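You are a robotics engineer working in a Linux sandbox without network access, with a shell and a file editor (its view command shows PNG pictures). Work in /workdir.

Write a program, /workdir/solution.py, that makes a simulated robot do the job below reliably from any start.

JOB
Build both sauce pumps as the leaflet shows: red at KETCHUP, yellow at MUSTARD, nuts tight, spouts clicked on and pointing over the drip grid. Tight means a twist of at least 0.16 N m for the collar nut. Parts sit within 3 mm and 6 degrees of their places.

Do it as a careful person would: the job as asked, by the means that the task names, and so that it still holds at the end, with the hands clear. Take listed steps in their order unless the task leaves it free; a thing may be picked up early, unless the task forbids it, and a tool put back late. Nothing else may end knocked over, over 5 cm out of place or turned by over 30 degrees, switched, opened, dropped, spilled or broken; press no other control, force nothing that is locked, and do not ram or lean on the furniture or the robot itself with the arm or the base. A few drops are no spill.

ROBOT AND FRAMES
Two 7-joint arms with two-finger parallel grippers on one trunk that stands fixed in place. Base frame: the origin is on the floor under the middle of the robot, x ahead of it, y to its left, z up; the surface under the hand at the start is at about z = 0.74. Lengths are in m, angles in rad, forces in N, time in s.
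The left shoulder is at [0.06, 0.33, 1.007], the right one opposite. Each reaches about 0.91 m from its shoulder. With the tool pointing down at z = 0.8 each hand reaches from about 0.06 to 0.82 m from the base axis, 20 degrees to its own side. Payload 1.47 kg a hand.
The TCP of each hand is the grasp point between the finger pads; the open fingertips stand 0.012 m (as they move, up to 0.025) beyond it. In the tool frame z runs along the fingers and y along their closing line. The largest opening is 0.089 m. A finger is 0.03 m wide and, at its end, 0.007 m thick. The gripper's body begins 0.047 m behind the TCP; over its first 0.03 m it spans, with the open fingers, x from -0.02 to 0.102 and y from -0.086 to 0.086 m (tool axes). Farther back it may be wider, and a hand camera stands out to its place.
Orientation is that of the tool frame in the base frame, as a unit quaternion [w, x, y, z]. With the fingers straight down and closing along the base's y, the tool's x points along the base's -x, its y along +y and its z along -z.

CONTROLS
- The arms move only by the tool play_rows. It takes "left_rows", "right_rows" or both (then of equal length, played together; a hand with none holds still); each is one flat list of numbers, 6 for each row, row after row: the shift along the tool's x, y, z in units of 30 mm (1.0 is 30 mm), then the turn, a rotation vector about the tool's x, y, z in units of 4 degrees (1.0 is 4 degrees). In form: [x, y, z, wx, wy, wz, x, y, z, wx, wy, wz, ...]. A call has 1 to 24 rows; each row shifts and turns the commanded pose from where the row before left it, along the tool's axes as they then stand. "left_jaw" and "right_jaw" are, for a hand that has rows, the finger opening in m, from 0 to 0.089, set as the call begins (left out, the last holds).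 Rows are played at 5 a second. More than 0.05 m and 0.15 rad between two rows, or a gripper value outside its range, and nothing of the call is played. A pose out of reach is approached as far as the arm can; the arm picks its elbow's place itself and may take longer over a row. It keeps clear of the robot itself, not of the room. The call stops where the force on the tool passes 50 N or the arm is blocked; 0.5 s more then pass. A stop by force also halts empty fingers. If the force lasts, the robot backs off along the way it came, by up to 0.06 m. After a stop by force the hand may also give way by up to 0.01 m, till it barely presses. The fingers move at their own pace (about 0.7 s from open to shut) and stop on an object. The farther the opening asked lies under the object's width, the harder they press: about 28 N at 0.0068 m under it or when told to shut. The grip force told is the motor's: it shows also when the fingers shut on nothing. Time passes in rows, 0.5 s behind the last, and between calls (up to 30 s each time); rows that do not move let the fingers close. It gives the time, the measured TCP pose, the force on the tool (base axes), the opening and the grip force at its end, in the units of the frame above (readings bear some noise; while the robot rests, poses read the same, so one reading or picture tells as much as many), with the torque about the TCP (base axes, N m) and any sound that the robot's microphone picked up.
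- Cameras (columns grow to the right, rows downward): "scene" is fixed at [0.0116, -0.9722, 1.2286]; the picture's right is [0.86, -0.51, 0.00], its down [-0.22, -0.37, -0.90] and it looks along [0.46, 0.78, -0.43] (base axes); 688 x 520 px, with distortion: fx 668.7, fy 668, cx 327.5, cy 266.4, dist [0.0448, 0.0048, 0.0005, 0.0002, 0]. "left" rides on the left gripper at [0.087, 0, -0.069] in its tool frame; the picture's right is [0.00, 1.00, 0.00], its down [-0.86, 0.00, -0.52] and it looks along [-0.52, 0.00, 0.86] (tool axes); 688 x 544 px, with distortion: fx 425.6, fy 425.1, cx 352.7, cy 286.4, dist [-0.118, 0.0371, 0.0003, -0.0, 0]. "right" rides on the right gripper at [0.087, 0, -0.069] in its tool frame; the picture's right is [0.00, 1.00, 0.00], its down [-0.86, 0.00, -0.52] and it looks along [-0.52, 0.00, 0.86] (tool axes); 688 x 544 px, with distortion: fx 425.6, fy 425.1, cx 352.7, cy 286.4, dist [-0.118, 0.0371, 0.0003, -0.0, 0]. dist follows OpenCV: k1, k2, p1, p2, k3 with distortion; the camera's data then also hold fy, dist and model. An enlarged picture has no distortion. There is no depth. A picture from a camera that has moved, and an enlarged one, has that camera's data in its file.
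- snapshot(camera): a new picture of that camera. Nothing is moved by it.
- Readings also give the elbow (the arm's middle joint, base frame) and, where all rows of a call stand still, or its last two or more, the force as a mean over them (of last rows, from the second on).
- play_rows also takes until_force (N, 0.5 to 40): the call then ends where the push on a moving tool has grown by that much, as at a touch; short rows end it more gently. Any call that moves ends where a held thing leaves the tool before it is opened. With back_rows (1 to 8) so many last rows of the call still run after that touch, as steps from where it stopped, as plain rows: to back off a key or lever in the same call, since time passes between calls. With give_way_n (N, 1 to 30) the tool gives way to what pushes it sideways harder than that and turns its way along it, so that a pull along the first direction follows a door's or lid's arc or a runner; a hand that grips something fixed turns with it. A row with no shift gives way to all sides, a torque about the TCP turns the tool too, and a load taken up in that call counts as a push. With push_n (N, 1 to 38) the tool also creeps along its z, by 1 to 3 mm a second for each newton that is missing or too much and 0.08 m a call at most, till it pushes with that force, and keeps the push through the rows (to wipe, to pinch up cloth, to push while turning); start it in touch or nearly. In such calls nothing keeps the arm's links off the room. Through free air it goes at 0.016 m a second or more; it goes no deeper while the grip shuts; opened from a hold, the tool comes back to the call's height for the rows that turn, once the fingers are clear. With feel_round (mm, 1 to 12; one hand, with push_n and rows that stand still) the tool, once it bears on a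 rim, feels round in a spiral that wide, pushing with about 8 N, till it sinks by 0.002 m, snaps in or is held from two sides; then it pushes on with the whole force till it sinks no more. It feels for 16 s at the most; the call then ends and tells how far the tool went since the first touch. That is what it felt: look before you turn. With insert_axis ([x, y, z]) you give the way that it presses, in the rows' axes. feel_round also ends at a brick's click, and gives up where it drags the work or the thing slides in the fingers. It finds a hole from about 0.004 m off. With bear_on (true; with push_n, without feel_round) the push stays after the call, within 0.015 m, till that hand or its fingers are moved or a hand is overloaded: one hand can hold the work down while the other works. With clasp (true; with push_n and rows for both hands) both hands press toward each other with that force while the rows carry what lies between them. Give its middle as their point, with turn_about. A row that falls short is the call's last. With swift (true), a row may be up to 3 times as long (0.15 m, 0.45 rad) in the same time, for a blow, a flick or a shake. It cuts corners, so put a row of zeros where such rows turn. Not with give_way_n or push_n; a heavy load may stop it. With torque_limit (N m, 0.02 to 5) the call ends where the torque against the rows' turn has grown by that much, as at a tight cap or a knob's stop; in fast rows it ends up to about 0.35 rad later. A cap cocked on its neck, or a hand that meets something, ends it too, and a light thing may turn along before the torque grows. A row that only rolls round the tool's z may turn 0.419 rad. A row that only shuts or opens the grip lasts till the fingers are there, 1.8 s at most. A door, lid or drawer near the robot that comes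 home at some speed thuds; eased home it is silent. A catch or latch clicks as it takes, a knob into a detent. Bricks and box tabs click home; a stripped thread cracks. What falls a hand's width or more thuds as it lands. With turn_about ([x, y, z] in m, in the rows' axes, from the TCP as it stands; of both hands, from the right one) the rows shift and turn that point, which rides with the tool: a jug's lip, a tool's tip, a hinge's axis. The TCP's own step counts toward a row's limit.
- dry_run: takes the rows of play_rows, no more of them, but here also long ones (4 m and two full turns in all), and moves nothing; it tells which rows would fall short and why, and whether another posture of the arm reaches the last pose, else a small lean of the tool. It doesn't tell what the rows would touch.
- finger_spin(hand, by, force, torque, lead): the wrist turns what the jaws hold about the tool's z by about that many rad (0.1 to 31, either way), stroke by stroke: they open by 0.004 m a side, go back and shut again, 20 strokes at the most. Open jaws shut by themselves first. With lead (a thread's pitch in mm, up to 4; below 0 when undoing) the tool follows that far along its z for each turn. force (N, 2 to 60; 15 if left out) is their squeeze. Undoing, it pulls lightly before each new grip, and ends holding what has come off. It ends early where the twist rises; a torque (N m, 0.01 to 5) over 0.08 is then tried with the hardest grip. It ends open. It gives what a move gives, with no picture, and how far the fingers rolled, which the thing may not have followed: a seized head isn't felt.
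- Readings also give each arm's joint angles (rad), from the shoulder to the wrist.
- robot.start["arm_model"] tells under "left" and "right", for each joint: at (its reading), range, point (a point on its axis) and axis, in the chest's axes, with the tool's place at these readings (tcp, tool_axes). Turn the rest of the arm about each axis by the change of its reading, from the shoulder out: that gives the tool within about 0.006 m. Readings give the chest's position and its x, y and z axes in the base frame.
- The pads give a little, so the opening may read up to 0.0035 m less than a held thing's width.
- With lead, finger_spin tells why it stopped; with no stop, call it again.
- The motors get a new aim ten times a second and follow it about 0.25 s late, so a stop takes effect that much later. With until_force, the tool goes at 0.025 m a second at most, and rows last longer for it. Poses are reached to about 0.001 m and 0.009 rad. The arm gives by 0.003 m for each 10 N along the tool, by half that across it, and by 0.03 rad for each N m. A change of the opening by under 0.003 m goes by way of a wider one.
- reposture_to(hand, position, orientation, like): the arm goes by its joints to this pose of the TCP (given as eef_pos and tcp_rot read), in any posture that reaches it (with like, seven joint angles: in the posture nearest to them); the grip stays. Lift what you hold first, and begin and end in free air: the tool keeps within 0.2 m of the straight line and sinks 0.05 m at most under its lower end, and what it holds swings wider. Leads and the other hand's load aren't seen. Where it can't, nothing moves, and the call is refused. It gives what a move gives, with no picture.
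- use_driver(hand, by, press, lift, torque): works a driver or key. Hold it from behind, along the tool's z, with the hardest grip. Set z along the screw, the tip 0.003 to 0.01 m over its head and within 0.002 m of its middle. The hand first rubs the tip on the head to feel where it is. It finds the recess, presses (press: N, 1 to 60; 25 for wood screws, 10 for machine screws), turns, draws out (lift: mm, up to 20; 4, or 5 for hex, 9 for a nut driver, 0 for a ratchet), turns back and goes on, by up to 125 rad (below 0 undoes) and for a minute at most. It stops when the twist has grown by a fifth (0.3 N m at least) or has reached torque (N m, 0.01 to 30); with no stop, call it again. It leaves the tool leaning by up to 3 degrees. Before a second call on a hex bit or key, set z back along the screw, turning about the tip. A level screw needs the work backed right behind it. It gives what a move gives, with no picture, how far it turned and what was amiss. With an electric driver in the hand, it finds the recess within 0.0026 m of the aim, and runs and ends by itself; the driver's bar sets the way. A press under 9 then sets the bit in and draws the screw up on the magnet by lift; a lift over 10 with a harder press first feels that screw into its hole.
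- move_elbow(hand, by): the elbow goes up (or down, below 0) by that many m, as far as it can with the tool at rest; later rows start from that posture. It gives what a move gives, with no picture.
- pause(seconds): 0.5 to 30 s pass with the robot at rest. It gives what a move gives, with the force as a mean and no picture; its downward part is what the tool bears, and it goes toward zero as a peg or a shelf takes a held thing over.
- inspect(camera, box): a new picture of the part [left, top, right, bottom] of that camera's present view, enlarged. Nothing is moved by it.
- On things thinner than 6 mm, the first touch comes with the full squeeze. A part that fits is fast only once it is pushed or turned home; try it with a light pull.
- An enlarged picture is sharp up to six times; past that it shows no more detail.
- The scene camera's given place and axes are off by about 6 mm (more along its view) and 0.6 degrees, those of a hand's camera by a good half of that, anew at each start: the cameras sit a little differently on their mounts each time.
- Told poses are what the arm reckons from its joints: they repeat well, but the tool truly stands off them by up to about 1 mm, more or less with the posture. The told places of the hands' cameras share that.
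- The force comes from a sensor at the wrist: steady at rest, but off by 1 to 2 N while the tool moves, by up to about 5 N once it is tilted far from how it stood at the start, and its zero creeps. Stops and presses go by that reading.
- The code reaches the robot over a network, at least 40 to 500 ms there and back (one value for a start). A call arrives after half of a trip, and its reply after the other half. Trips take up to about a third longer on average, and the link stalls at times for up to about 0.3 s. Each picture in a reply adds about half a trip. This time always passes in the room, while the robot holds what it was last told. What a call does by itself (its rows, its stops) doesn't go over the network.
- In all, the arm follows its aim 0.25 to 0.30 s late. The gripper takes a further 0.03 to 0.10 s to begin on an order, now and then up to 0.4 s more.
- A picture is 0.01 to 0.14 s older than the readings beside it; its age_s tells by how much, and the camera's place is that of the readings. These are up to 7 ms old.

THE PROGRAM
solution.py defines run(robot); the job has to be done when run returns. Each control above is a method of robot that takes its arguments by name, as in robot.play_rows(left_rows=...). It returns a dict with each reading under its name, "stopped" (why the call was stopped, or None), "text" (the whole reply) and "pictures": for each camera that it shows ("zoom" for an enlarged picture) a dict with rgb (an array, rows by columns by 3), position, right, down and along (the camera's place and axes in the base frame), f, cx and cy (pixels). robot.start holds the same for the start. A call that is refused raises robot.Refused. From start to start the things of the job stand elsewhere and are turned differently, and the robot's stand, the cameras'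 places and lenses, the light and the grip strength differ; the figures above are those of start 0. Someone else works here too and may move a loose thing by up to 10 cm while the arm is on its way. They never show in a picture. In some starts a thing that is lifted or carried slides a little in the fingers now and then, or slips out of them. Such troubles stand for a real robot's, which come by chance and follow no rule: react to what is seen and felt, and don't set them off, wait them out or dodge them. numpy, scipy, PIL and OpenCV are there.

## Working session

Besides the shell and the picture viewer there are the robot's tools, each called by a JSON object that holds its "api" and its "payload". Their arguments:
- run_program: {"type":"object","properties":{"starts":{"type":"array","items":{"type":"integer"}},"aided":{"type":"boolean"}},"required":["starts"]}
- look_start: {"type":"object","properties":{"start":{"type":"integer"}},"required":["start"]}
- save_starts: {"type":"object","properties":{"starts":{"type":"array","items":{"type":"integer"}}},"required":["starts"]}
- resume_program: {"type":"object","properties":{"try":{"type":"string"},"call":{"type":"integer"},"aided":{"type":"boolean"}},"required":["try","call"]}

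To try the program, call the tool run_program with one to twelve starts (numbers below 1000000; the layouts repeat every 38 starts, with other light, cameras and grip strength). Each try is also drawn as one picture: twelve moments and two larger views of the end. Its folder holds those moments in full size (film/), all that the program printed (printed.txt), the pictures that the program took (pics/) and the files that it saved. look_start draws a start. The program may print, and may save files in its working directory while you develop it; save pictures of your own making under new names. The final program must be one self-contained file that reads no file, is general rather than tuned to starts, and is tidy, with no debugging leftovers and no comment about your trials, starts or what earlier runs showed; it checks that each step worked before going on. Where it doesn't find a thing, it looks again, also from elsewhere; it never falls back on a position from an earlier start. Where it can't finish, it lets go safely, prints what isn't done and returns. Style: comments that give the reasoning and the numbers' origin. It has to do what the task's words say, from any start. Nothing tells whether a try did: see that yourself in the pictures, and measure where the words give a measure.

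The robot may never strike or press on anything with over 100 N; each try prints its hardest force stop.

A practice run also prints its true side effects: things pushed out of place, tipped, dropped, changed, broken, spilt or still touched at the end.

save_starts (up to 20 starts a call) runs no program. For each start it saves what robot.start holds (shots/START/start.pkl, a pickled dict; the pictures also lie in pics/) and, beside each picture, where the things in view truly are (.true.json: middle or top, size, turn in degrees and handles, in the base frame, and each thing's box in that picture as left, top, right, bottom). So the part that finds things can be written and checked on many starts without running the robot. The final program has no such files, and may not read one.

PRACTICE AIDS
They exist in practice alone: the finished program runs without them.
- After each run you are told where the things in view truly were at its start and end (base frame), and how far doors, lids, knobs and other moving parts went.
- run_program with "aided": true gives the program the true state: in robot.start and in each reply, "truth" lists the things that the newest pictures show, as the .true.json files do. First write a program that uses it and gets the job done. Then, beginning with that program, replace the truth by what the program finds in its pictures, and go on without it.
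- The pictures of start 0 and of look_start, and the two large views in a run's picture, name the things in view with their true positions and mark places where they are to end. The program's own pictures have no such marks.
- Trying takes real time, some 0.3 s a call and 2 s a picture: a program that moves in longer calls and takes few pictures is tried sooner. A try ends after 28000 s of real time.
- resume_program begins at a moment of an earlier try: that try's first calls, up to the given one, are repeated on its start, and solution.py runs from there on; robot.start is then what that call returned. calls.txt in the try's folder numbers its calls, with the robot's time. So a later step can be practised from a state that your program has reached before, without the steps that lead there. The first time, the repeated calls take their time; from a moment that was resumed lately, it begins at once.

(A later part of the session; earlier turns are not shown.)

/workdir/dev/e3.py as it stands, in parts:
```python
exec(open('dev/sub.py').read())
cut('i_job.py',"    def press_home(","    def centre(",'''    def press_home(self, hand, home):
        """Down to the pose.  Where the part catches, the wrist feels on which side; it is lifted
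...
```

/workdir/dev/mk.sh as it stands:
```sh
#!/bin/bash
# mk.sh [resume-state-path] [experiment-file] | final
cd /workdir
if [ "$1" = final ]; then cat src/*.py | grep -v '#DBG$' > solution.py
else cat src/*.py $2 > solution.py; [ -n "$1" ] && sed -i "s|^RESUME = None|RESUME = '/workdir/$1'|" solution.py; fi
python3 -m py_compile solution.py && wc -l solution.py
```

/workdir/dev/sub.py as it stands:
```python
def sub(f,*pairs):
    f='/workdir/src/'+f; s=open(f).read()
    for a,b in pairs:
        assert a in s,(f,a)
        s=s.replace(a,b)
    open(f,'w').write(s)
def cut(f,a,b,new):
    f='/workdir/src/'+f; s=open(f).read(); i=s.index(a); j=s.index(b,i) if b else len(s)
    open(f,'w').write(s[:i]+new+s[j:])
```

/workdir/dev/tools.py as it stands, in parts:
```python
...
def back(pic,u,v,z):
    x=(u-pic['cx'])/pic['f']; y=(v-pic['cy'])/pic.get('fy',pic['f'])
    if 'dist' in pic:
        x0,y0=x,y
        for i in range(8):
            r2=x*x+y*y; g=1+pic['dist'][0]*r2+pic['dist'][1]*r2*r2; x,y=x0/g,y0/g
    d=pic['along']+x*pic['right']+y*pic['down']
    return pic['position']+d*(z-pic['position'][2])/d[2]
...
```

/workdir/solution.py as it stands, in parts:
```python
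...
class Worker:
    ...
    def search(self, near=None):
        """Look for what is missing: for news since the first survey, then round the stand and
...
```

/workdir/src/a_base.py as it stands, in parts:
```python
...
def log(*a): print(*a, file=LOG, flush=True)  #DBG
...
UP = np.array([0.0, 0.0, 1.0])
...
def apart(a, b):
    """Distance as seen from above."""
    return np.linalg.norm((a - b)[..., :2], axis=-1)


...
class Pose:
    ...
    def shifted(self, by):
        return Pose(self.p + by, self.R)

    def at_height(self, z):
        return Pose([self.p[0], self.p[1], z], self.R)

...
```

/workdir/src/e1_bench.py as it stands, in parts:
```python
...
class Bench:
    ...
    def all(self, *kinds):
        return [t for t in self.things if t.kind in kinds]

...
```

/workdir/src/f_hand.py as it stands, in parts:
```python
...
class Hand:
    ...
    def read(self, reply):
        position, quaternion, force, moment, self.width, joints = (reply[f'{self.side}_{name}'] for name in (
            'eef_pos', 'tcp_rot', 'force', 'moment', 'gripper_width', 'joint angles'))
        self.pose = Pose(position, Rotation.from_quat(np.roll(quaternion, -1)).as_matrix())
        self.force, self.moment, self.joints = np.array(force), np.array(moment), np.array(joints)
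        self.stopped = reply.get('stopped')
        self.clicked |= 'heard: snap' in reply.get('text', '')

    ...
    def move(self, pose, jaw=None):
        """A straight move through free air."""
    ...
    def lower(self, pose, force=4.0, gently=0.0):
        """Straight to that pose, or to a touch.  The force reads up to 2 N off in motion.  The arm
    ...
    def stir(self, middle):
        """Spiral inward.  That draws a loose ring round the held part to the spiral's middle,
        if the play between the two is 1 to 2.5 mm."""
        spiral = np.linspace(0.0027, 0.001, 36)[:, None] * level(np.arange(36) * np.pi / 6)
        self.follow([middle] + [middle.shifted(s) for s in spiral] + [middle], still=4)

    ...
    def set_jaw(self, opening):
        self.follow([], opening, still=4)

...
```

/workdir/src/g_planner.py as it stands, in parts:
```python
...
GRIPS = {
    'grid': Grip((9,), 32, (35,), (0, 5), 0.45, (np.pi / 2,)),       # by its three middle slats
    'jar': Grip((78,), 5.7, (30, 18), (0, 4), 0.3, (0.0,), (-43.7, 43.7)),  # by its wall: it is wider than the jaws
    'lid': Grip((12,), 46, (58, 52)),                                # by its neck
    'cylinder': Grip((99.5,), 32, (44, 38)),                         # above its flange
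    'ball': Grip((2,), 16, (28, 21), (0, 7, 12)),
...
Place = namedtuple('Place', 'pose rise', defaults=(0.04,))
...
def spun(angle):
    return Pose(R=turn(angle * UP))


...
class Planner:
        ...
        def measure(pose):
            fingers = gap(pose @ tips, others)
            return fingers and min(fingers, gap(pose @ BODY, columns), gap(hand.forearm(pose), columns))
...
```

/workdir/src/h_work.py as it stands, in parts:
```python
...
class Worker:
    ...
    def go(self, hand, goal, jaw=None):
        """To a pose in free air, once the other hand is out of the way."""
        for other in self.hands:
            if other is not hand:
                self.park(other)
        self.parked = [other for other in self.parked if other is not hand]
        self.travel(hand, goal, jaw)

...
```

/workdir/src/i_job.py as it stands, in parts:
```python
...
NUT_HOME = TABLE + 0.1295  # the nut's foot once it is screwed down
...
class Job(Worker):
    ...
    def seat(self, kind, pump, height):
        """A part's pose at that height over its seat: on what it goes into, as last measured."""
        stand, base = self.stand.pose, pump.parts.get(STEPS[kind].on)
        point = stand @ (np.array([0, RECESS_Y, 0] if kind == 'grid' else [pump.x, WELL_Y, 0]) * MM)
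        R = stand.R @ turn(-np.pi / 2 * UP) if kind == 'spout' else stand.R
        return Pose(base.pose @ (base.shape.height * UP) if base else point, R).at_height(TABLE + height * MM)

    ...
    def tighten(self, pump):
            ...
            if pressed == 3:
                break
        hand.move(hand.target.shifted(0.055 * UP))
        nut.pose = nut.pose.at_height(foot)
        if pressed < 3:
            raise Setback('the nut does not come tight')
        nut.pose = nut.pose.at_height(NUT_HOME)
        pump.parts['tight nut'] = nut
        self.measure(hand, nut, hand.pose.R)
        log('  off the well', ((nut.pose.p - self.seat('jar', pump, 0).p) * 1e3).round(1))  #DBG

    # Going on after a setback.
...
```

View /workdir/v/end43.png

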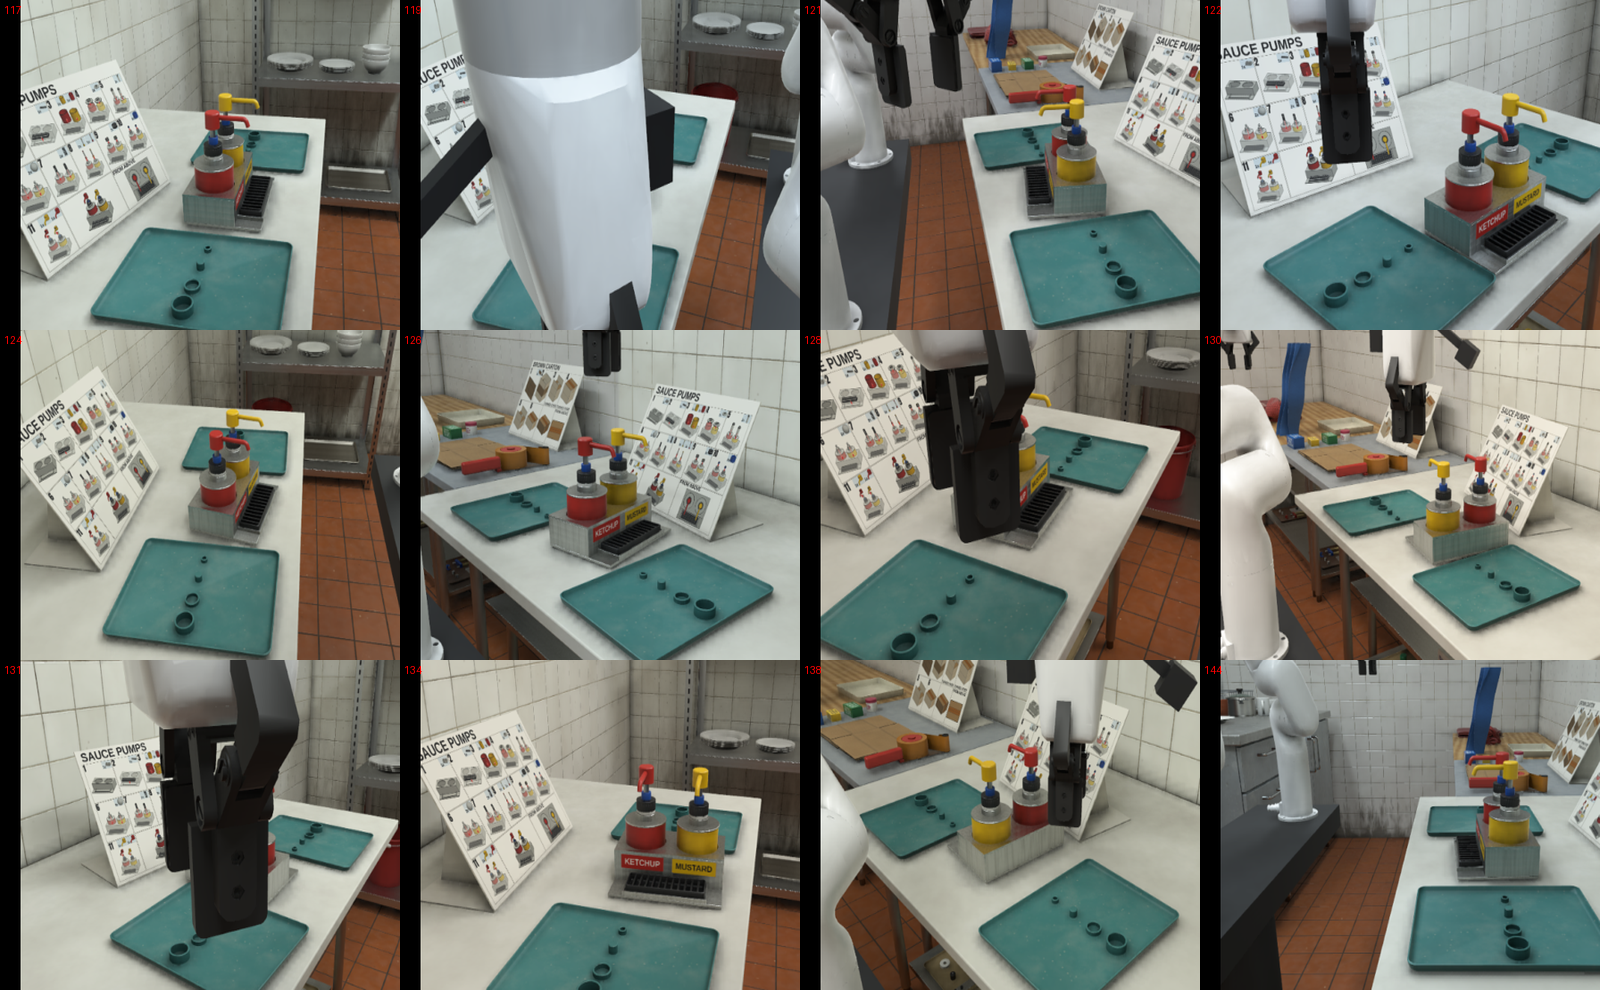

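```bash
cd /workdir && head -c 900 shots/0/pics/*scene.true.json 2>/dev/null || ls shots | head -3; echo; grep -n "DBG" src/f_hand.py src/a_base.py | cut -c1-420; grep -h "off the well" runs/042_start*/log.txt | tr '\n' ' '; sed -n 1,30p dev/off2.py | cut -c1-200
```

```text
{"time_s": 0.0, "things": [{"name": "sauce pump stand", "centre": [0.436, -0.043, 0.773], "size": [0.244, 0.184, 0.066], "yaw": 178.0, "tilt": 0, "foot_top_z": [0.74, 0.806], "box": [180, 213, 357, 305]}, {"name": "drip grid", "centre": [0.298, -0.385, 0.753], "size": [0.17, 0.055, 0.018], "yaw": -90.0, "tilt": 0, "foot_top_z": [0.744, 0.762], "box": [237, 346, 342, 444]}, {"name": "red sauce jar", "centre": [0.525, 0.265, 0.794], "size": [0.094, 0.094, 0.1], "yaw": -90.0, "tilt": 0, "foot_top_z": [0.744, 0.844], "box": [215, 150, 264, 209]}, {"name": "pump lid", "centre": [0.528, 0.135, 0.755], "size": [0.096, 0.096, 0.022], "yaw": 11.0, "tilt": 0, "foot_top_z": [0.744, 0.766], "box": [244, 207, 294, 227]}, {"name": "pump cylinder", "centre": [0.448, 0.423, 0.796], "size": [0.042, 0.042, 0.112], "yaw": 96.0, "tilt": 0, "foot_top_z": [0.74, 0.852], "box": [167, 137, 189, 191]}, {"name": 
src/f_hand.py:55:            CALLS[0] += 1; log('REFUSED', control, refusal)  #DBG
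src/f_hand.py:62:        trace(self, control, arguments, reply)  #DBG
src/f_hand.py:229:        CALLS[0] += 1; keep(self, view, picture); self.call('pause', seconds=0.5) if TRUTH and points is not None else 0  #DBG
src/a_base.py:18:import pickle, time, traceback  #DBG
src/a_base.py:19:LOG = open('log.txt', 'w')  #DBG
src/a_base.py:20:np.set_printoptions(precision=4, suppress=True, linewidth=220)  #DBG
src/a_base.py:21:def log(*a): print(*a, file=LOG, flush=True)  #DBG
src/a_base.py:22:CALLS, TRUTH, SHOTS, T0 = [0], [], [], time.time()  #DBG
src/a_base.py:23:def trace(H, control, arguments, r):  #DBG
src/a_base.py:24:    CALLS[0] += 1  #DBG
src/a_base.py:25:    if 'truth' in r: TRUTH[:] = r['truth']  #DBG
src/a_base.py:26:    more = [l[:110] for l in r['text'].split('\n') if l and not l.startswith(('left_', 'right_', 'chest', 't:')) and 'joints allow' not in l and 'picture' not in l]  #DBG
src/a_base.py:27:    opts = {k: (len(v) // 6 if k.endswith('rows') else np.round(v, 4).tolist()) for k, v in arguments.items() if k not in ('hand', 'position', 'orientation', 'like', 'camera', 'box', 'seconds', 'insert_axis')}  #DBG
src/a_base.py:28:    if control not in ('pause', 'snapshot', 'inspect') or more: log(f"    c{CALLS[0]} {r['t']:.1f} {H.side[0]} {control[:4]}", ' '.join(f"{k.split('_')[-1]}={v}" for k, v in opts.items()), H.pose, f'w{H.width*1e3:.1f} f', H.force.round(1), f'mz{H.moment[2]:.2f} q3={H.joints[2]:.1f} q7={H.joints[6]:.1f}', *more)  #DBG
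src/a_base.py:29:def keep(H, view, picture):  #DBG
src/a_base.py:30:    view.number = CALLS[0]; SHOTS.append(dict(call=CALLS[0], side=H.side, mount=H.mount.copy(), tool=(H.pose.p, H.pose.R, H.width), truth=list(TRUTH)))  #DBG
src/a_base.py:31:    pickle.dump(SHOTS, open('shots.pkl', 'wb'))  #DBG
src/a_base.py:32:def note(**k):  #DBG
src/a_base.py:33:    SHOTS[-1].update({a: (b.p, b.R) if isinstance(b, Pose) else b for a, b in k.items()}); pickle.dump(SHOTS, open('shots.pkl', 'wb'))  #DBG
src/a_base.py:34:def versus(thing, pose=None):  #DBG
src/a_base.py:35:    pose = pose or thing.pose; c = pose @ ((thing.shape.corners.min(0) + thing.shape.corners.max(0)) / 2)  #DBG
src/a_base.py:36:    T = [t for t in TRUTH if {'lid': 'pump lid', 'ring': 'portion'}.get(thing.kind, thing.kind) in t['name']]  #DBG
src/a_base.py:37:    if not T: return ''  #DBG
src/a_base.py:38:    t = min(T, key=lambda t: np.linalg.norm(t['centre'] - c))  #DBG
src/a_base.py:39:    return f"TRUTH {((t['centre'] - c) * 1e3).round(1)} y{t['yaw']:.0f} t{t.get('tilt', 0):.0f}"  #DBG
src/a_base.py:41:LENIENT = False  #DBG
src/a_base.py:42:def truth_off(thing, pose):  #DBG
src/a_base.py:43:    c = pose @ ((thing.shape.corners.min(0) + thing.shape.corners.max(0)) / 2)  #DBG
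src/a_base.py:44:    T = [t['centre'] - c for t in TRUTH if {'lid': 'pump lid', 'ring': 'portion'}.get(thing.kind, thing.kind) in t['name']]  #DBG
src/a_base.py:45:    return min(T, key=np.linalg.norm) if T else None  #DBG
src/a_base.py:147:    def __repr__(self): return f'[{self.p[0]*1e3:.1f} {self.p[1]*1e3:.1f} {self.p[2]*1e3:.1f} y{np.degrees(self.yaw):.1f} t{np.degrees(np.arccos(min(1,abs(self.R[2,2])))):.1f}]'  #DBG
  off the well [  3.2   1.9 129.5]   off the well [  1.5   0.2 129.5]   off the well [  3.1   0.4 129.5]   off the well [  2.1  -0.3 129.5]   off the well [ -1.6   0.  129.5]   off the well [ -0.1  -0.9 129.5]   off the well [  3.3   0.3 129.5]   off the well [  1.5   0.3 129.5]   off the well [  2.7  -0.3 129.5]   off the well [  1.8  -1.5 129.5]   off the well [  2.1  -1.  129.5]   off the well [  2.5  -0.2 129.5]   off the well [  2.   -2.5 129.5]   off the well [  1.4  -2.  129.5]   off the well [  3.2   0.5 129.5]   off the well [  3.6  -0.1 129.5]   off the well [  3.1  -0.2 129.5]   off the well [  2.9  -1.1 129.5]   off the well [  3.2  -1.3 129.5]   off the well [  2.5  -0.3 129.5]   off the well [  2.7   0.  129.5]   off the well [  3.1   0.2 129.5]   off the well [  2.1   0.4 129.5]   off the well [  2.2  -1.7 129.5] import glob, json, sys, os, re
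sys.path.insert(0,'/workdir')
from mont import mont
os.chdir('/workdir')
for f in sorted(glob.glob('/workdir/src/*.py')): exec(compile(open(f).read(),f,'exec'))
def log(*a): print(*a)
STARTS=[0,1,2,3,4,5,6,7,9,10,17,18]
M0={'right':np.array([0.739,-0.783,-5.96,3.4842,-5.8495,-3.3948])*1e-3,'left':np.array([-1.3492,0.9469,7.3325,1.8042,1.0737,0.5131])*1e-3}
def loadv(f,mount=None):
    d=pickle.load(open(f,'rb'))
    if 'picture' in d:
        d['picture']['rgb']=cv2.imdecode(d['picture']['rgb'],1)
        v=View(d['picture'],d['mount'] if mount is None else mount); p,R,w=d['tool']; v.note=d.get('note')
    else:
        pos,ax=d['told']
        v=View(dict(rgb=cv2.imdecode(d['rgb'],1),position=pos,right=ax[:,0],down=ax[:,1],along=ax[:,2],f=d['f'][0],fy=d['f'][1],cx=d['c'][0],cy=d['c'][1],dist=d['dist']),np.zeros(6) if mount is None e
        p,R,w=d['tool']
    v.tool=Pose(p,R); v.width=w; v.cover(finger_solids(w),v.tool); v.name=os.path.basename(f); v.side='left' if 'left' in v.name else 'right'
    return v
def runviews(s,pat='',run='021'): return [loadv(f) for f in sorted(glob.glob(f'/workdir/runs/{run}_start{s}/v*.pkl')) if re.search(pat,os.path.basename(f))]
def runtruth(s,run='021'): return pickle.load(open(f'/workdir/runs/{run}_start{s}/truth.pkl','rb'))
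def tfoot(t): return np.r_[t['centre'][:2], t['centre'][2]-t['size'][2]/2]
def draw(v,items,k=1,img=None):
    img=cv2.resize(v.rgb,None,fx=k,fy=k,interpolation=cv2.INTER_CUBIC) if img is None else img
    for shape,pose in items:
        for u,w in v.project(shape.outline(pose,v.eye)[:,:3]):
            if abs(u)<2000 and abs(w)<2000: cv2.circle(img,(int(round(((u+.5)*k-.5)*8)),int(round(((w+.5)*k-.5)*8))),5,(255,0,255),-1,cv2.LINE_AA,3)
    return img
def residuals(v,shape,pose):
    eye=pose.inverse()@v.eye; out=[]
```

```bash
cd /workdir && cat > /tmp/e.py <<'EOF'
exec(open('dev/sub.py').read())
sub('i_job.py',
("""        self.measure(hand, nut, hand.pose.R)
        log('  off the well', ((nut.pose.p - self.seat('jar', pump, 0).p) * 1e3).round(1))  #DBG
""","""        self.recentre(hand, pump)

    def recentre(self, hand, pump):
        \"\"\"The push on the nut shoves jar, lid and cylinder outward through their play, by over
        3 mm in all.  Stirring round the well's axis, by the nut, draws them back.\"\"\"
        nut, well = pump.parts['nut'], self.seat('jar', pump, 0).at_height(NUT_HOME)
        for again in (False, True):
            seen = self.measure(hand, nut, hand.pose.R)
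            log('  off the well', seen, ((nut.pose.p - well.p) * 1e3).round(1))  #DBG
            route = self.planner.route(nut, Place(nut.pose, 0.07), None, GRIPS['nut'].lean, [hand])
            if not seen or not route or (again and apart(nut.pose.p, well.p) < 0.0015):
                return
            tool = nut.pose @ spun(route.first_spin) @ route.grasp
            self.go(hand, tool.shifted(0.07 * UP), route.opening)  # over the plunger's rod
            if not hand.lower(tool):
                hand.set_jaw(0.0)
                hand.stir(tool.shifted(well.p - nut.pose.p))
                hand.set_jaw(route.opening)
                nut.pose = well
            hand.move(hand.target.shifted(0.07 * UP))
"""))
EOF
python3 /tmp/e.py && dev/mk.sh && ls runs/042_start103/state*.pkl | tr '\n' ' ' && grep "^STEP" runs/042_start103/log.txt | tail -8;  grep "^STEP" runs/042_start80/log.txt | tail -8
```

```text
2505 solution.py
runs/042_start103/state1019.pkl runs/042_start103/state1114.pkl runs/042_start103/state114.pkl runs/042_start103/state1144.pkl runs/042_start103/state1174.pkl runs/042_start103/state1203.pkl runs/042_start103/state164.pkl runs/042_start103/state192.pkl runs/042_start103/state267.pkl runs/042_start103/state279.pkl runs/042_start103/state307.pkl runs/042_start103/state334.pkl runs/042_start103/state364.pkl runs/042_start103/state397.pkl runs/042_start103/state420.pkl runs/042_start103/state444.pkl runs/042_start103/state469.pkl runs/042_start103/state500.pkl runs/042_start103/state525.pkl runs/042_start103/state553.pkl runs/042_start103/state586.pkl runs/042_start103/state84.pkl runs/042_start103/state987.pkl STEP nut red c553 cpu 122 wall 1258
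STEP tight nut red c586 cpu 126 wall 1317
STEP nut yellow c987 cpu 129 wall 2609
STEP tight nut yellow c1019 cpu 132 wall 2677
STEP ring red c1114 cpu 133 wall 2992
STEP ring yellow c1144 cpu 137 wall 3051
STEP spout red c1174 cpu 140 wall 3113
STEP spout yellow c1203 cpu 146 wall 3169
STEP nut red c548 cpu 90 wall 1111
STEP tight nut red c582 cpu 94 wall 1167
STEP nut yellow c663 cpu 95 wall 1402
STEP tight nut yellow c694 cpu 98 wall 1452
STEP ring red c820 cpu 99 wall 1822
STEP ring yellow c849 cpu 102 wall 1869
STEP spout red c879 cpu 104 wall 1917
STEP spout yellow c908 cpu 110 wall 1968
```

{"api": "run_program", "payload": {"starts": [138,131,103]}}

```text
start 138: the program ran to its end; ended at 1688 s after 944 calls; force stops 0; side effects: none; picture: runs/044_start138/film.png
truly, at the start (base frame, m): sauce pump stand middle [0.581, -0.062, 0.773], turned 177.0 degrees; drip grid middle [0.398, -0.385, 0.753], turned -90.0 degrees; red sauce jar middle [0.622, 0.254, 0.794], turned -90.0 degrees; pump lid middle [0.622, 0.134, 0.755], turned -90.0 degrees; pump cylinder middle [0.378, 0.211, 0.8], turned 137.0 degrees; valve ball middle [0.389, 0.351, 0.748], turned -154.0 degrees; return spring middle [0.672, 0.405, 0.767], turned -124.0 degrees; red-tipped plunger middle [0.527, 0.22, 0.794], turned -90.0 degrees; portion ring middle [0.375, 0.131, 0.751], turned -78.0 degrees; yellow sauce jar middle [0.625, -0.445, 0.794], turned -90.0 degrees; pump lid middle [0.625, -0.325, 0.755], turned -90.0 degrees; pump cylinder middle [0.84, -0.471, 0.796], turned 111.0 degrees; valve ball middle [0.691, -0.233, 0.748], turned -10.0 degrees; return spring middle [0.446, -0.233, 0.767], turned 33.0 degrees; yellow-tipped plunger middle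 [0.53, -0.412, 0.794], turned -90.0 degrees; portion ring middle [0.521, -0.23, 0.747], turned -151.0 degrees
truly, at the end (base frame, m): sauce pump stand middle [0.581, -0.062, 0.773], turned 177.0 degrees; drip grid middle [0.584, -0.004, 0.757], turned -3.0 degrees; red sauce jar middle [0.639, -0.096, 0.798], turned -49.0 degrees; pump lid middle [0.519, -0.089, 0.852], turned -122.0 degrees; pump cylinder middle [0.52, -0.09, 0.827], turned 71.0 degrees; return spring middle [0.519, -0.09, 0.804], turned 123.0 degrees; red-tipped plunger middle [0.639, -0.096, 0.882], turned -141.0 degrees; portion ring middle [0.52, -0.09, 0.895], turned -126.0 degrees; yellow sauce jar middle [0.52, -0.089, 0.798], turned -54.0 degrees; pump lid middle [0.639, -0.096, 0.852], turned -65.0 degrees; pump cylinder middle [0.639, -0.096, 0.827], turned 120.0 degrees; yellow-tipped plunger middle [0.52, -0.09, 0.882], turned -79.0 degrees; portion ring middle [0.639, -0.096, 0.895], turned -44.0 degrees; collar nut middle [0.52, -0.09, 0.879], turned -160.0 degrees; red spout middle [0.642, -0.061, 0.935], turned 177.0 degrees; collar nut middle [0.639, -0.096, 0.879], turned 7.0 degrees
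spring of the yellow pump: the spring does not go in
Both pumps are built.

start 131: the program ran to its end; ended at 1580 s after 951 calls; force stops 0; side effects: none; picture: runs/044_start131/film.png
truly, at the start (base frame, m): sauce pump stand middle [0.68, -0.133, 0.773], turned 0.0 degrees; drip grid middle [0.485, -0.417, 0.753], turned -91.0 degrees; red sauce jar middle [0.717, 0.172, 0.794], turned -94.0 degrees; pump lid middle [0.71, 0.052, 0.755], turned -94.0 degrees; pump cylinder middle [0.611, 0.306, 0.796], turned -1.0 degrees; valve ball middle [0.476, 0.172, 0.752], turned -76.0 degrees; return spring middle [0.507, 0.087, 0.771], turned 177.0 degrees; red-tipped plunger middle [0.62, 0.144, 0.794], turned -94.0 degrees; portion ring middle [0.904, 0.21, 0.747], turned 52.0 degrees; yellow sauce jar middle [0.634, -0.665, 0.79], turned 13.0 degrees; pump lid middle [0.721, -0.352, 0.755], turned 44.0 degrees; pump cylinder middle [0.748, -0.486, 0.8], turned 176.0 degrees; valve ball middle [0.484, -0.221, 0.748], turned 30.0 degrees; return spring middle [0.462, -0.096, 0.767], turned 17.0 degrees; yellow-tipped plunger middle [0.616, -0.447, 0.794], turned -91.0 degrees; portion ring middle [0.462, -0.169, 0.747], turned 13.0 degrees
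truly, at the end (base frame, m): sauce pump stand middle [0.68, -0.133, 0.773], turned 0.0 degrees; drip grid middle [0.68, -0.193, 0.757], turned -1.0 degrees; red sauce jar middle [0.621, -0.102, 0.798], turned -81.0 degrees; pump lid middle [0.741, -0.104, 0.852], turned -118.0 degrees; pump cylinder middle [0.621, -0.104, 0.827], turned -63.0 degrees; return spring middle [0.622, -0.104, 0.804], turned 133.0 degrees; red-tipped plunger middle [0.622, -0.104, 0.882], turned -140.0 degrees; portion ring middle [0.741, -0.104, 0.895], turned 23.0 degrees; pump lid middle [0.621, -0.103, 0.852], turned 55.0 degrees; collar nut middle [0.741, -0.104, 0.879], turned -73.0 degrees; red spout middle [0.621, -0.14, 0.935], turned -1.0 degrees; collar nut middle [0.621, -0.104, 0.879], turned -33.0 degrees; yellow spout middle [0.741, -0.14, 0.935], turned 0.0 degrees
Both pumps are built.

start 103: the program ran to its end; ended at 1902 s after 997 calls; force stops 0; side effects: none; picture: runs/044_start103/film.png
truly, at the start (base frame, m): sauce pump stand middle [0.713, -0.163, 0.773], turned -90.0 degrees; drip grid middle [0.491, -0.457, 0.753], turned -94.0 degrees; red sauce jar middle [0.717, 0.199, 0.794], turned -85.0 degrees; pump lid middle [0.729, 0.08, 0.755], turned -85.0 degrees; pump cylinder middle [0.687, 0.322, 0.796], turned 35.0 degrees; valve ball middle [0.452, -0.112, 0.748], turned 15.0 degrees; return spring middle [0.458, 0.197, 0.771], turned 135.0 degrees; red-tipped plunger middle [0.626, 0.157, 0.794], turned -85.0 degrees; portion ring middle [0.655, 0.033, 0.751], turned 125.0 degrees; yellow sauce jar middle [0.725, -0.495, 0.794], turned -90.0 degrees; pump lid middle [0.725, -0.375, 0.755], turned -90.0 degrees;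 pump cylinder middle [0.431, -0.322, 0.796], turned 72.0 degrees; valve ball middle [0.502, -0.24, 0.748], turned 167.0 degrees; return spring middle [0.445, -0.233, 0.767], turned 121.0 degrees; yellow-tipped plunger middle [0.63, -0.462, 0.794], turned -90.0 degrees; portion ring middle [0.859, -0.462, 0.747], turned 16.0 degrees
truly, at the end (base frame, m): sauce pump stand middle [0.713, -0.163, 0.773], turned -91.0 degrees; drip grid middle [0.654, -0.162, 0.757], turned -90.0 degrees; red sauce jar middle [0.745, -0.102, 0.798], turned -67.0 degrees; pump lid middle [0.744, -0.102, 0.852], turned -110.0 degrees; pump cylinder middle [0.744, -0.102, 0.827], turned -173.0 degrees; red-tipped plunger middle [0.744, -0.102, 0.882], turned 63.0 degrees; portion ring middle [0.744, -0.102, 0.895], turned 154.0 degrees; yellow sauce jar middle [0.742, -0.222, 0.798], turned -107.0 degrees; pump lid middle [0.742, -0.223, 0.852], turned -80.0 degrees; pump cylinder middle [0.742, -0.223, 0.827], turned 44.0 degrees; yellow-tipped plunger middle [0.742, -0.223, 0.882], turned -103.0 degrees; portion ring middle [0.742, -0.223, 0.895], turned 47.0 degrees; collar nut middle [0.744, -0.102, 0.879], turned 42.0 degrees; red spout middle [0.708, -0.102, 0.935], turned -90.0 degrees; collar nut middle [0.742, -0.223, 0.879], turned 137.0 degrees; yellow spout middle [0.706, -0.222, 0.935], turned -91.0 degrees
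spout of the yellow pump: the yellow spout slipped out of the fingers
Both pumps are built.
```

```bash
cd /workdir && for s in 138 131 103; do echo == $s; grep "off the well\|stroke foot.* 3[0-9] \|^NUT\|SETBACK\|heard" runs/044_start$s/log.txt | cut -c1-70 | grep -v "^    c" ; grep -c "heard: snap" runs/044_start$s/log.txt; done; awk '/off the well/{n++} n==1' runs/044_start103/log.txt | head -20 | cut -c1-200; grep -n "spring of\|SETBACK" -B30 runs/044_start138/log.txt | cut -c1-190 | head -50
```

```text
== 138
SETBACK the spring does not go in 
NUT right [640.4 -96.4 919.1 y119.3 t0.0] 3.3600000000000003
  stroke foot 0.8688 twist 0.04 0.05 0.05 36 
  stroke foot 0.8686 twist 0.04 0.05 0.11 36 
  stroke foot 0.8683 twist 0.24 0.3 0.28 36 
  off the well True [3.5 0.3 0. ]
  off the well True [-0.2 -1.  -0. ]
NUT right [521.4 -88.3 919.1 y125.0 t0.0] 3.3600000000000003
  stroke foot 0.8698 twist 0.03 0.03 0.04 36 
  stroke foot 0.8696 twist 0.02 0.02 0.04 36 
  stroke foot 0.8690 twist 0.02 0.02 0.01 36 
  stroke foot 0.8688 twist 0.03 0.03 0.04 36 
  stroke foot 0.8686 twist 0.03 0.04 0.04 36 
  stroke foot 0.8682 twist -0.05 0.21 0.23 36 
  stroke foot 0.8680 twist 0.29 36 
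  off the well True [ 3.8 -0.  -0. ]
  off the well True [ 0.3 -1.1 -0. ]
2
== 131
NUT right [620.8 -103.4 919.1 y119.4 t0.0] 3.3600000000000003
  stroke foot 0.8687 twist 0.03 0.03 0.02 36 
  stroke foot 0.8682 twist 0.04 0.03 0.06 36 
  stroke foot 0.8684 twist 0.29 0.26 0.27 36 
  off the well True [1.6 0.7 0. ]
  off the well True [ 0.8 -0.4 -0. ]
NUT right [744.5 -95.8 921.6 y67.6 t11.5] 1.6800000000000002
  stroke foot 0.8691 twist 0.01 0.02 -0.01 33 STOPPED
  stroke foot 0.8682 twist 0.03 -0.06 0.06 30 
  stroke foot 0.8677 twist 0.17 0.24 0.18 31 
  stroke foot 0.8678 twist 0.21 0.18 32 
  stroke foot 0.8679 twist 0.23 33 
  off the well True [3.3 2.2 0. ]
  off the well True [-1.4 -1.1  0. ]
2
== 103
NUT right [747.6 -94.4 921.6 y59.6 t11.5] 1.54
  stroke foot 0.8692 twist -0.01 -0.02 -0.05 33 STOPPED
  stroke foot 0.8683 twist 0.01 0.02 0.13 30 
  stroke foot 0.8677 twist 0.2 0.16 0.16 31 
  stroke foot 0.8678 twist 0.17 0.16 32 
  stroke foot 0.8687 twist 0.22 -0.02 33 STOPPED
  stroke foot 0.8678 twist 0.16 30 
  stroke foot 0.8678 twist 0.16 31 
  stroke foot 0.8679 twist 0.2 32 
  off the well True [3.  1.4 0. ]
  off the well True [-0.5  0.2 -0. ]
NUT right [741.9 -222.6 919.1 y106.3 t0.0] 3.3600000000000003
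  stroke foot 0.8683 twist 0.03 -0.04 0.03 36 
  stroke foot 0.8683 twist 0.03 0.02 0.13 36 
  stroke foot 0.8682 twist 0.23 0.26 0.31 36 
  off the well True [ 2.7 -1.2  0. ]
  off the well True [-1.1 -0.  -0. ]
SETBACK the yellow spout slipped out of the fingers 
2
  off the well True [3.  1.4 0. ]
    c663 1250.0 r play rows=5 jaw=0.056 [748.8 -100.0 969.5 y14.5 t17.2] w55.6 f [ 0.4  1.6 -0.2] mz-0.07 q3=-0.0 q7=0.1 stops so far: 2
    c664 1253.8 r play rows=15 force=4.0 [749.2 -100.3 899.0 y14.6 t17.2] w55.6 f [ 0.5  1.3 -0.1] mz-0.06 q3=-0.0 q7=0.1 stops so far: 2
    c665 1256.3 r play rows=4 jaw=0.0 [749.1 -100.2 899.7 y14.5 t17.2] w44.0 f [0.3 1.3 2. ] mz-0.07 q3=-0.0 q7=0.1 stops so far: 2
    c666 1262.0 r play rows=24 [746.3 -103.5 899.6 y14.5 t17.2] w44.0 f [-0.1  2.2  0.6] mz-0.06 q3=-0.0 q7=0.1 stops so far: 2
    c667 1266.5 r play rows=18 [746.0 -102.1 899.6 y14.5 t17.3] w44.0 f [0.6 2.3 2.3] mz-0.07 q3=-0.0 q7=0.1 stops so far: 2
    c668 1268.5 r play rows=4 jaw=0.056 [746.0 -102.0 899.2 y14.5 t17.3] w56.0 f [ 0.3  1.1 -0.1] mz-0.06 q3=-0.0 q7=0.1 stops so far: 2
    c669 1270.0 r play rows=3 [745.8 -102.3 968.5 y14.5 t17.3] w56.0 f [0.4 1.7 0. ] mz-0.07 q3=-0.0 q7=0.1 stops so far: 2
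    c670 1271.8 r play rows=2 [722.3 -108.4 954.4 y14.5 t17.3] w56.0 f [ 0.4  1.4 -0.2] mz-0.06 q3=-0.0 q7=0.1 stops so far: 2
    c671 1273.2 r paus  [722.4 -108.3 954.2 y14.5 t17.2] w56.0 f [0.3 1.4 0. ] mz-0.07 q3=-0.0 q7=0.1 stops so far: 2
  measure nut c672 share 0.88 dark [742.2 -102.9 869.5 y-90.5 t0.0] moved [-0.5  0.2 -0. ] 
437-    c428 754.5 l play rows=6 [520.0 -85.5 949.0 y-48.0 t0.3] w23.1 f [-0.4 -0.3 -0.5] mz0.02 q3=0.0 q7=-0.1
438-    c429 757.0 l play rows=21 force=3.0 [520.1 -85.5 943.4 y-48.0 t0.3] w23.1 f [-0.1 -0.1  0.2] mz0.02 q3=0.0 q7=-0.1 stopped in row 9 (left hand): the force on the tool changed by as m
439-    c430 758.7 l play rows=5 [520.1 -85.6 943.4 y-48.0 t0.3] w23.1 f [ 0.2 -0.2  2.3] mz0.02 q3=0.0 q7=-0.1
440-  caught 32.4 [-1.3  2.9] [0.6 0.1 2.8] [22. 16.]
441-    c431 760.7 l play rows=6 [520.8 -86.5 948.6 y-48.0 t0.2] w23.1 f [-0.4 -0.2 -0.3] mz0.01 q3=0.0 q7=-0.1
442-    c432 762.8 l play rows=21 force=3.0 [521.1 -86.4 943.4 y-48.0 t0.3] w23.1 f [-0.1 -0.4 -0.2] mz0.01 q3=0.0 q7=-0.1 stopped in row 7 (left hand): the force on the tool changed by as m
443-    c433 764.5 l play rows=5 [521.1 -86.4 943.4 y-48.0 t0.3] w23.1 f [-0.1 -0.4  2.1] mz0.03 q3=0.0 q7=-0.1
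444-  caught 32.4 [-0.3  2.1] [ 0.3 -0.2  2.4] [ 13. -20.]
445-    c434 766.5 l play rows=6 [521.8 -86.1 948.9 y-48.0 t0.2] w23.1 f [ 0.  -0.2 -0.3] mz0.02 q3=0.0 q7=-0.1
446-    c435 768.9 l play rows=21 force=3.0 [522.1 -86.1 943.4 y-48.0 t0.3] w23.1 f [-0.4 -0.3  0.2] mz0.03 q3=0.0 q7=-0.1 stopped in row 9 (left hand): the force on the tool changed by as m
447-    c436 770.6 l play rows=5 [522.1 -86.2 943.4 y-48.0 t0.3] w23.1 f [-0.3 -0.3  2.4] mz0.02 q3=0.0 q7=-0.1
448-  caught 32.4 [0.7 2.3] [-0.3 -0.1  2.7] [-23. -12.]
449-    c437 772.5 l play rows=6 [520.3 -86.9 948.8 y-48.0 t0.2] w23.1 f [-0.4 -0.3 -0.4] mz0.01 q3=0.0 q7=-0.1
450-    c438 775.0 l play rows=21 force=3.0 [520.3 -86.9 943.5 y-48.0 t0.2] w23.1 f [-0.1 -0.6  0.2] mz0.02 q3=0.0 q7=-0.1 stopped in row 9 (left hand): the force on the tool changed by as m
451-    c439 776.7 l play rows=5 [520.3 -87.0 943.5 y-48.0 t0.2] w23.1 f [-0.1 -0.6  2.2] mz0.02 q3=0.0 q7=-0.1
452-  caught 32.5 [-1.1  1.5] [ 0.3 -0.3  2.6] [13. -9.]
453-    c440 778.6 l play rows=6 [520.3 -88.4 948.8 y-48.0 t0.3] w23.1 f [-0.4 -0.4 -0.3] mz0.01 q3=0.0 q7=-0.1
454-    c441 781.1 l play rows=21 force=3.0 [520.6 -88.6 943.5 y-48.0 t0.2] w23.1 f [-0.3 -0.2  0.3] mz0.03 q3=0.0 q7=-0.1 stopped in row 9 (left hand): the force on the tool changed by as m
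455-    c442 782.8 l play rows=5 [520.6 -88.7 943.5 y-48.0 t0.2] w23.1 f [ 0.  -0.3  2.1] mz0.03 q3=0.0 q7=-0.1
456-  caught 32.5 [-0.8 -0.2] [0.4 0.1 2.4] [28. 12.]
457-    c443 784.7 l play rows=6 [522.1 -87.5 948.8 y-48.0 t0.3] w23.1 f [-0.3 -0.4 -0.5] mz0.01 q3=0.0 q7=-0.1
458-    c444 787.2 l play rows=21 force=3.0 [522.6 -87.2 943.5 y-48.0 t0.3] w23.1 f [-0.4 -0.2  0.4] mz0.02 q3=0.0 q7=-0.1 stopped in row 9 (left hand): the force on the tool changed by as m
459-    c445 789.0 l play rows=5 [522.6 -87.3 943.5 y-48.0 t0.3] w23.1 f [-0.1 -0.3  2.3] mz0.02 q3=0.0 q7=-0.1
460-  caught 32.5 [1.2 1.2] [0.2 0.1 2.8] [1. 6.]
461-    c446 790.9 l play rows=6 [521.3 -87.6 949.2 y-48.0 t0.3] w23.1 f [-0.4 -0.5 -0.5] mz0.01 q3=0.0 q7=-0.1
462-    c447 793.1 l play rows=21 force=3.0 [521.2 -87.5 943.7 y-48.0 t0.3] w23.1 f [-0.5 -0.2 -0.1] mz0.02 q3=0.0 q7=-0.1 stopped in row 8 (left hand): the force on the tool changed by as m
463-    c448 794.8 l play rows=5 [521.2 -87.6 943.6 y-48.0 t0.3] w23.1 f [-0.3 -0.3  2.3] mz0.02 q3=0.0 q7=-0.1
464-  caught 32.7 [-0.2  0.9] [0.1 0.2 2.8] [ 5. 11.]
465-    c449 796.7 l play rows=6 [521.7 -86.6 949.1 y-48.0 t0.3] w23.1 f [-0.2 -0.2 -0.8] mz0.02 q3=0.0 q7=-0.1
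466-    c450 797.8 l play rows=2 [521.7 -86.6 957.4 y-48.0 t0.2] w23.1 f [-0.6  0.  -0.4] mz0.03 q3=0.0 q7=-0.1
467:SETBACK the spring does not go in 
```

```bash
cd /workdir && dev/mk.sh final && python3 - <<'EOF'
import re
s=open('/workdir/solution.py').read()
print([s[:m.start()].count('\n') for m in re.finditer(r'\n{4,}',s)], max(map(len,s.split('\n'))))
print([l for l in s.split('\n') if re.search(r'\blog\(|pickle|open\(|DBG|truth|time\.',l)])
i=s.index('    def recentre'); print(s[i:i+1150])
EOF
python3 -c "import solution" && cp -r src src_bak_1355 && cp solution.py dev/final_1355.py
```

```text
2419 solution.py
[] 120
[]
    def recentre(self, hand, pump):
        """The push on the nut shoves jar, lid and cylinder outward through their play, by over
        3 mm in all.  Stirring round the well's axis, by the nut, draws them back."""
        nut, well = pump.parts['nut'], self.seat('jar', pump, 0).at_height(NUT_HOME)
        for again in (False, True):
            seen = self.measure(hand, nut, hand.pose.R)
            route = self.planner.route(nut, Place(nut.pose, 0.07), None, GRIPS['nut'].lean, [hand])
            if not seen or not route or (again and apart(nut.pose.p, well.p) < 0.0015):
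                return
            tool = nut.pose @ spun(route.first_spin) @ route.grasp
            self.go(hand, tool.shifted(0.07 * UP), route.opening)  # over the plunger's rod
            if not hand.lower(tool):
                hand.set_jaw(0.0)
                hand.stir(tool.shifted(well.p - nut.pose.p))
                hand.set_jaw(route.opening)
                nut.pose = well
            hand.move(hand.target.shifted(0.07 * UP))

    # Going on after a setback.

    def empty_hands(self):
        for hand in self.hands:
            if hand.has_lost_h
```

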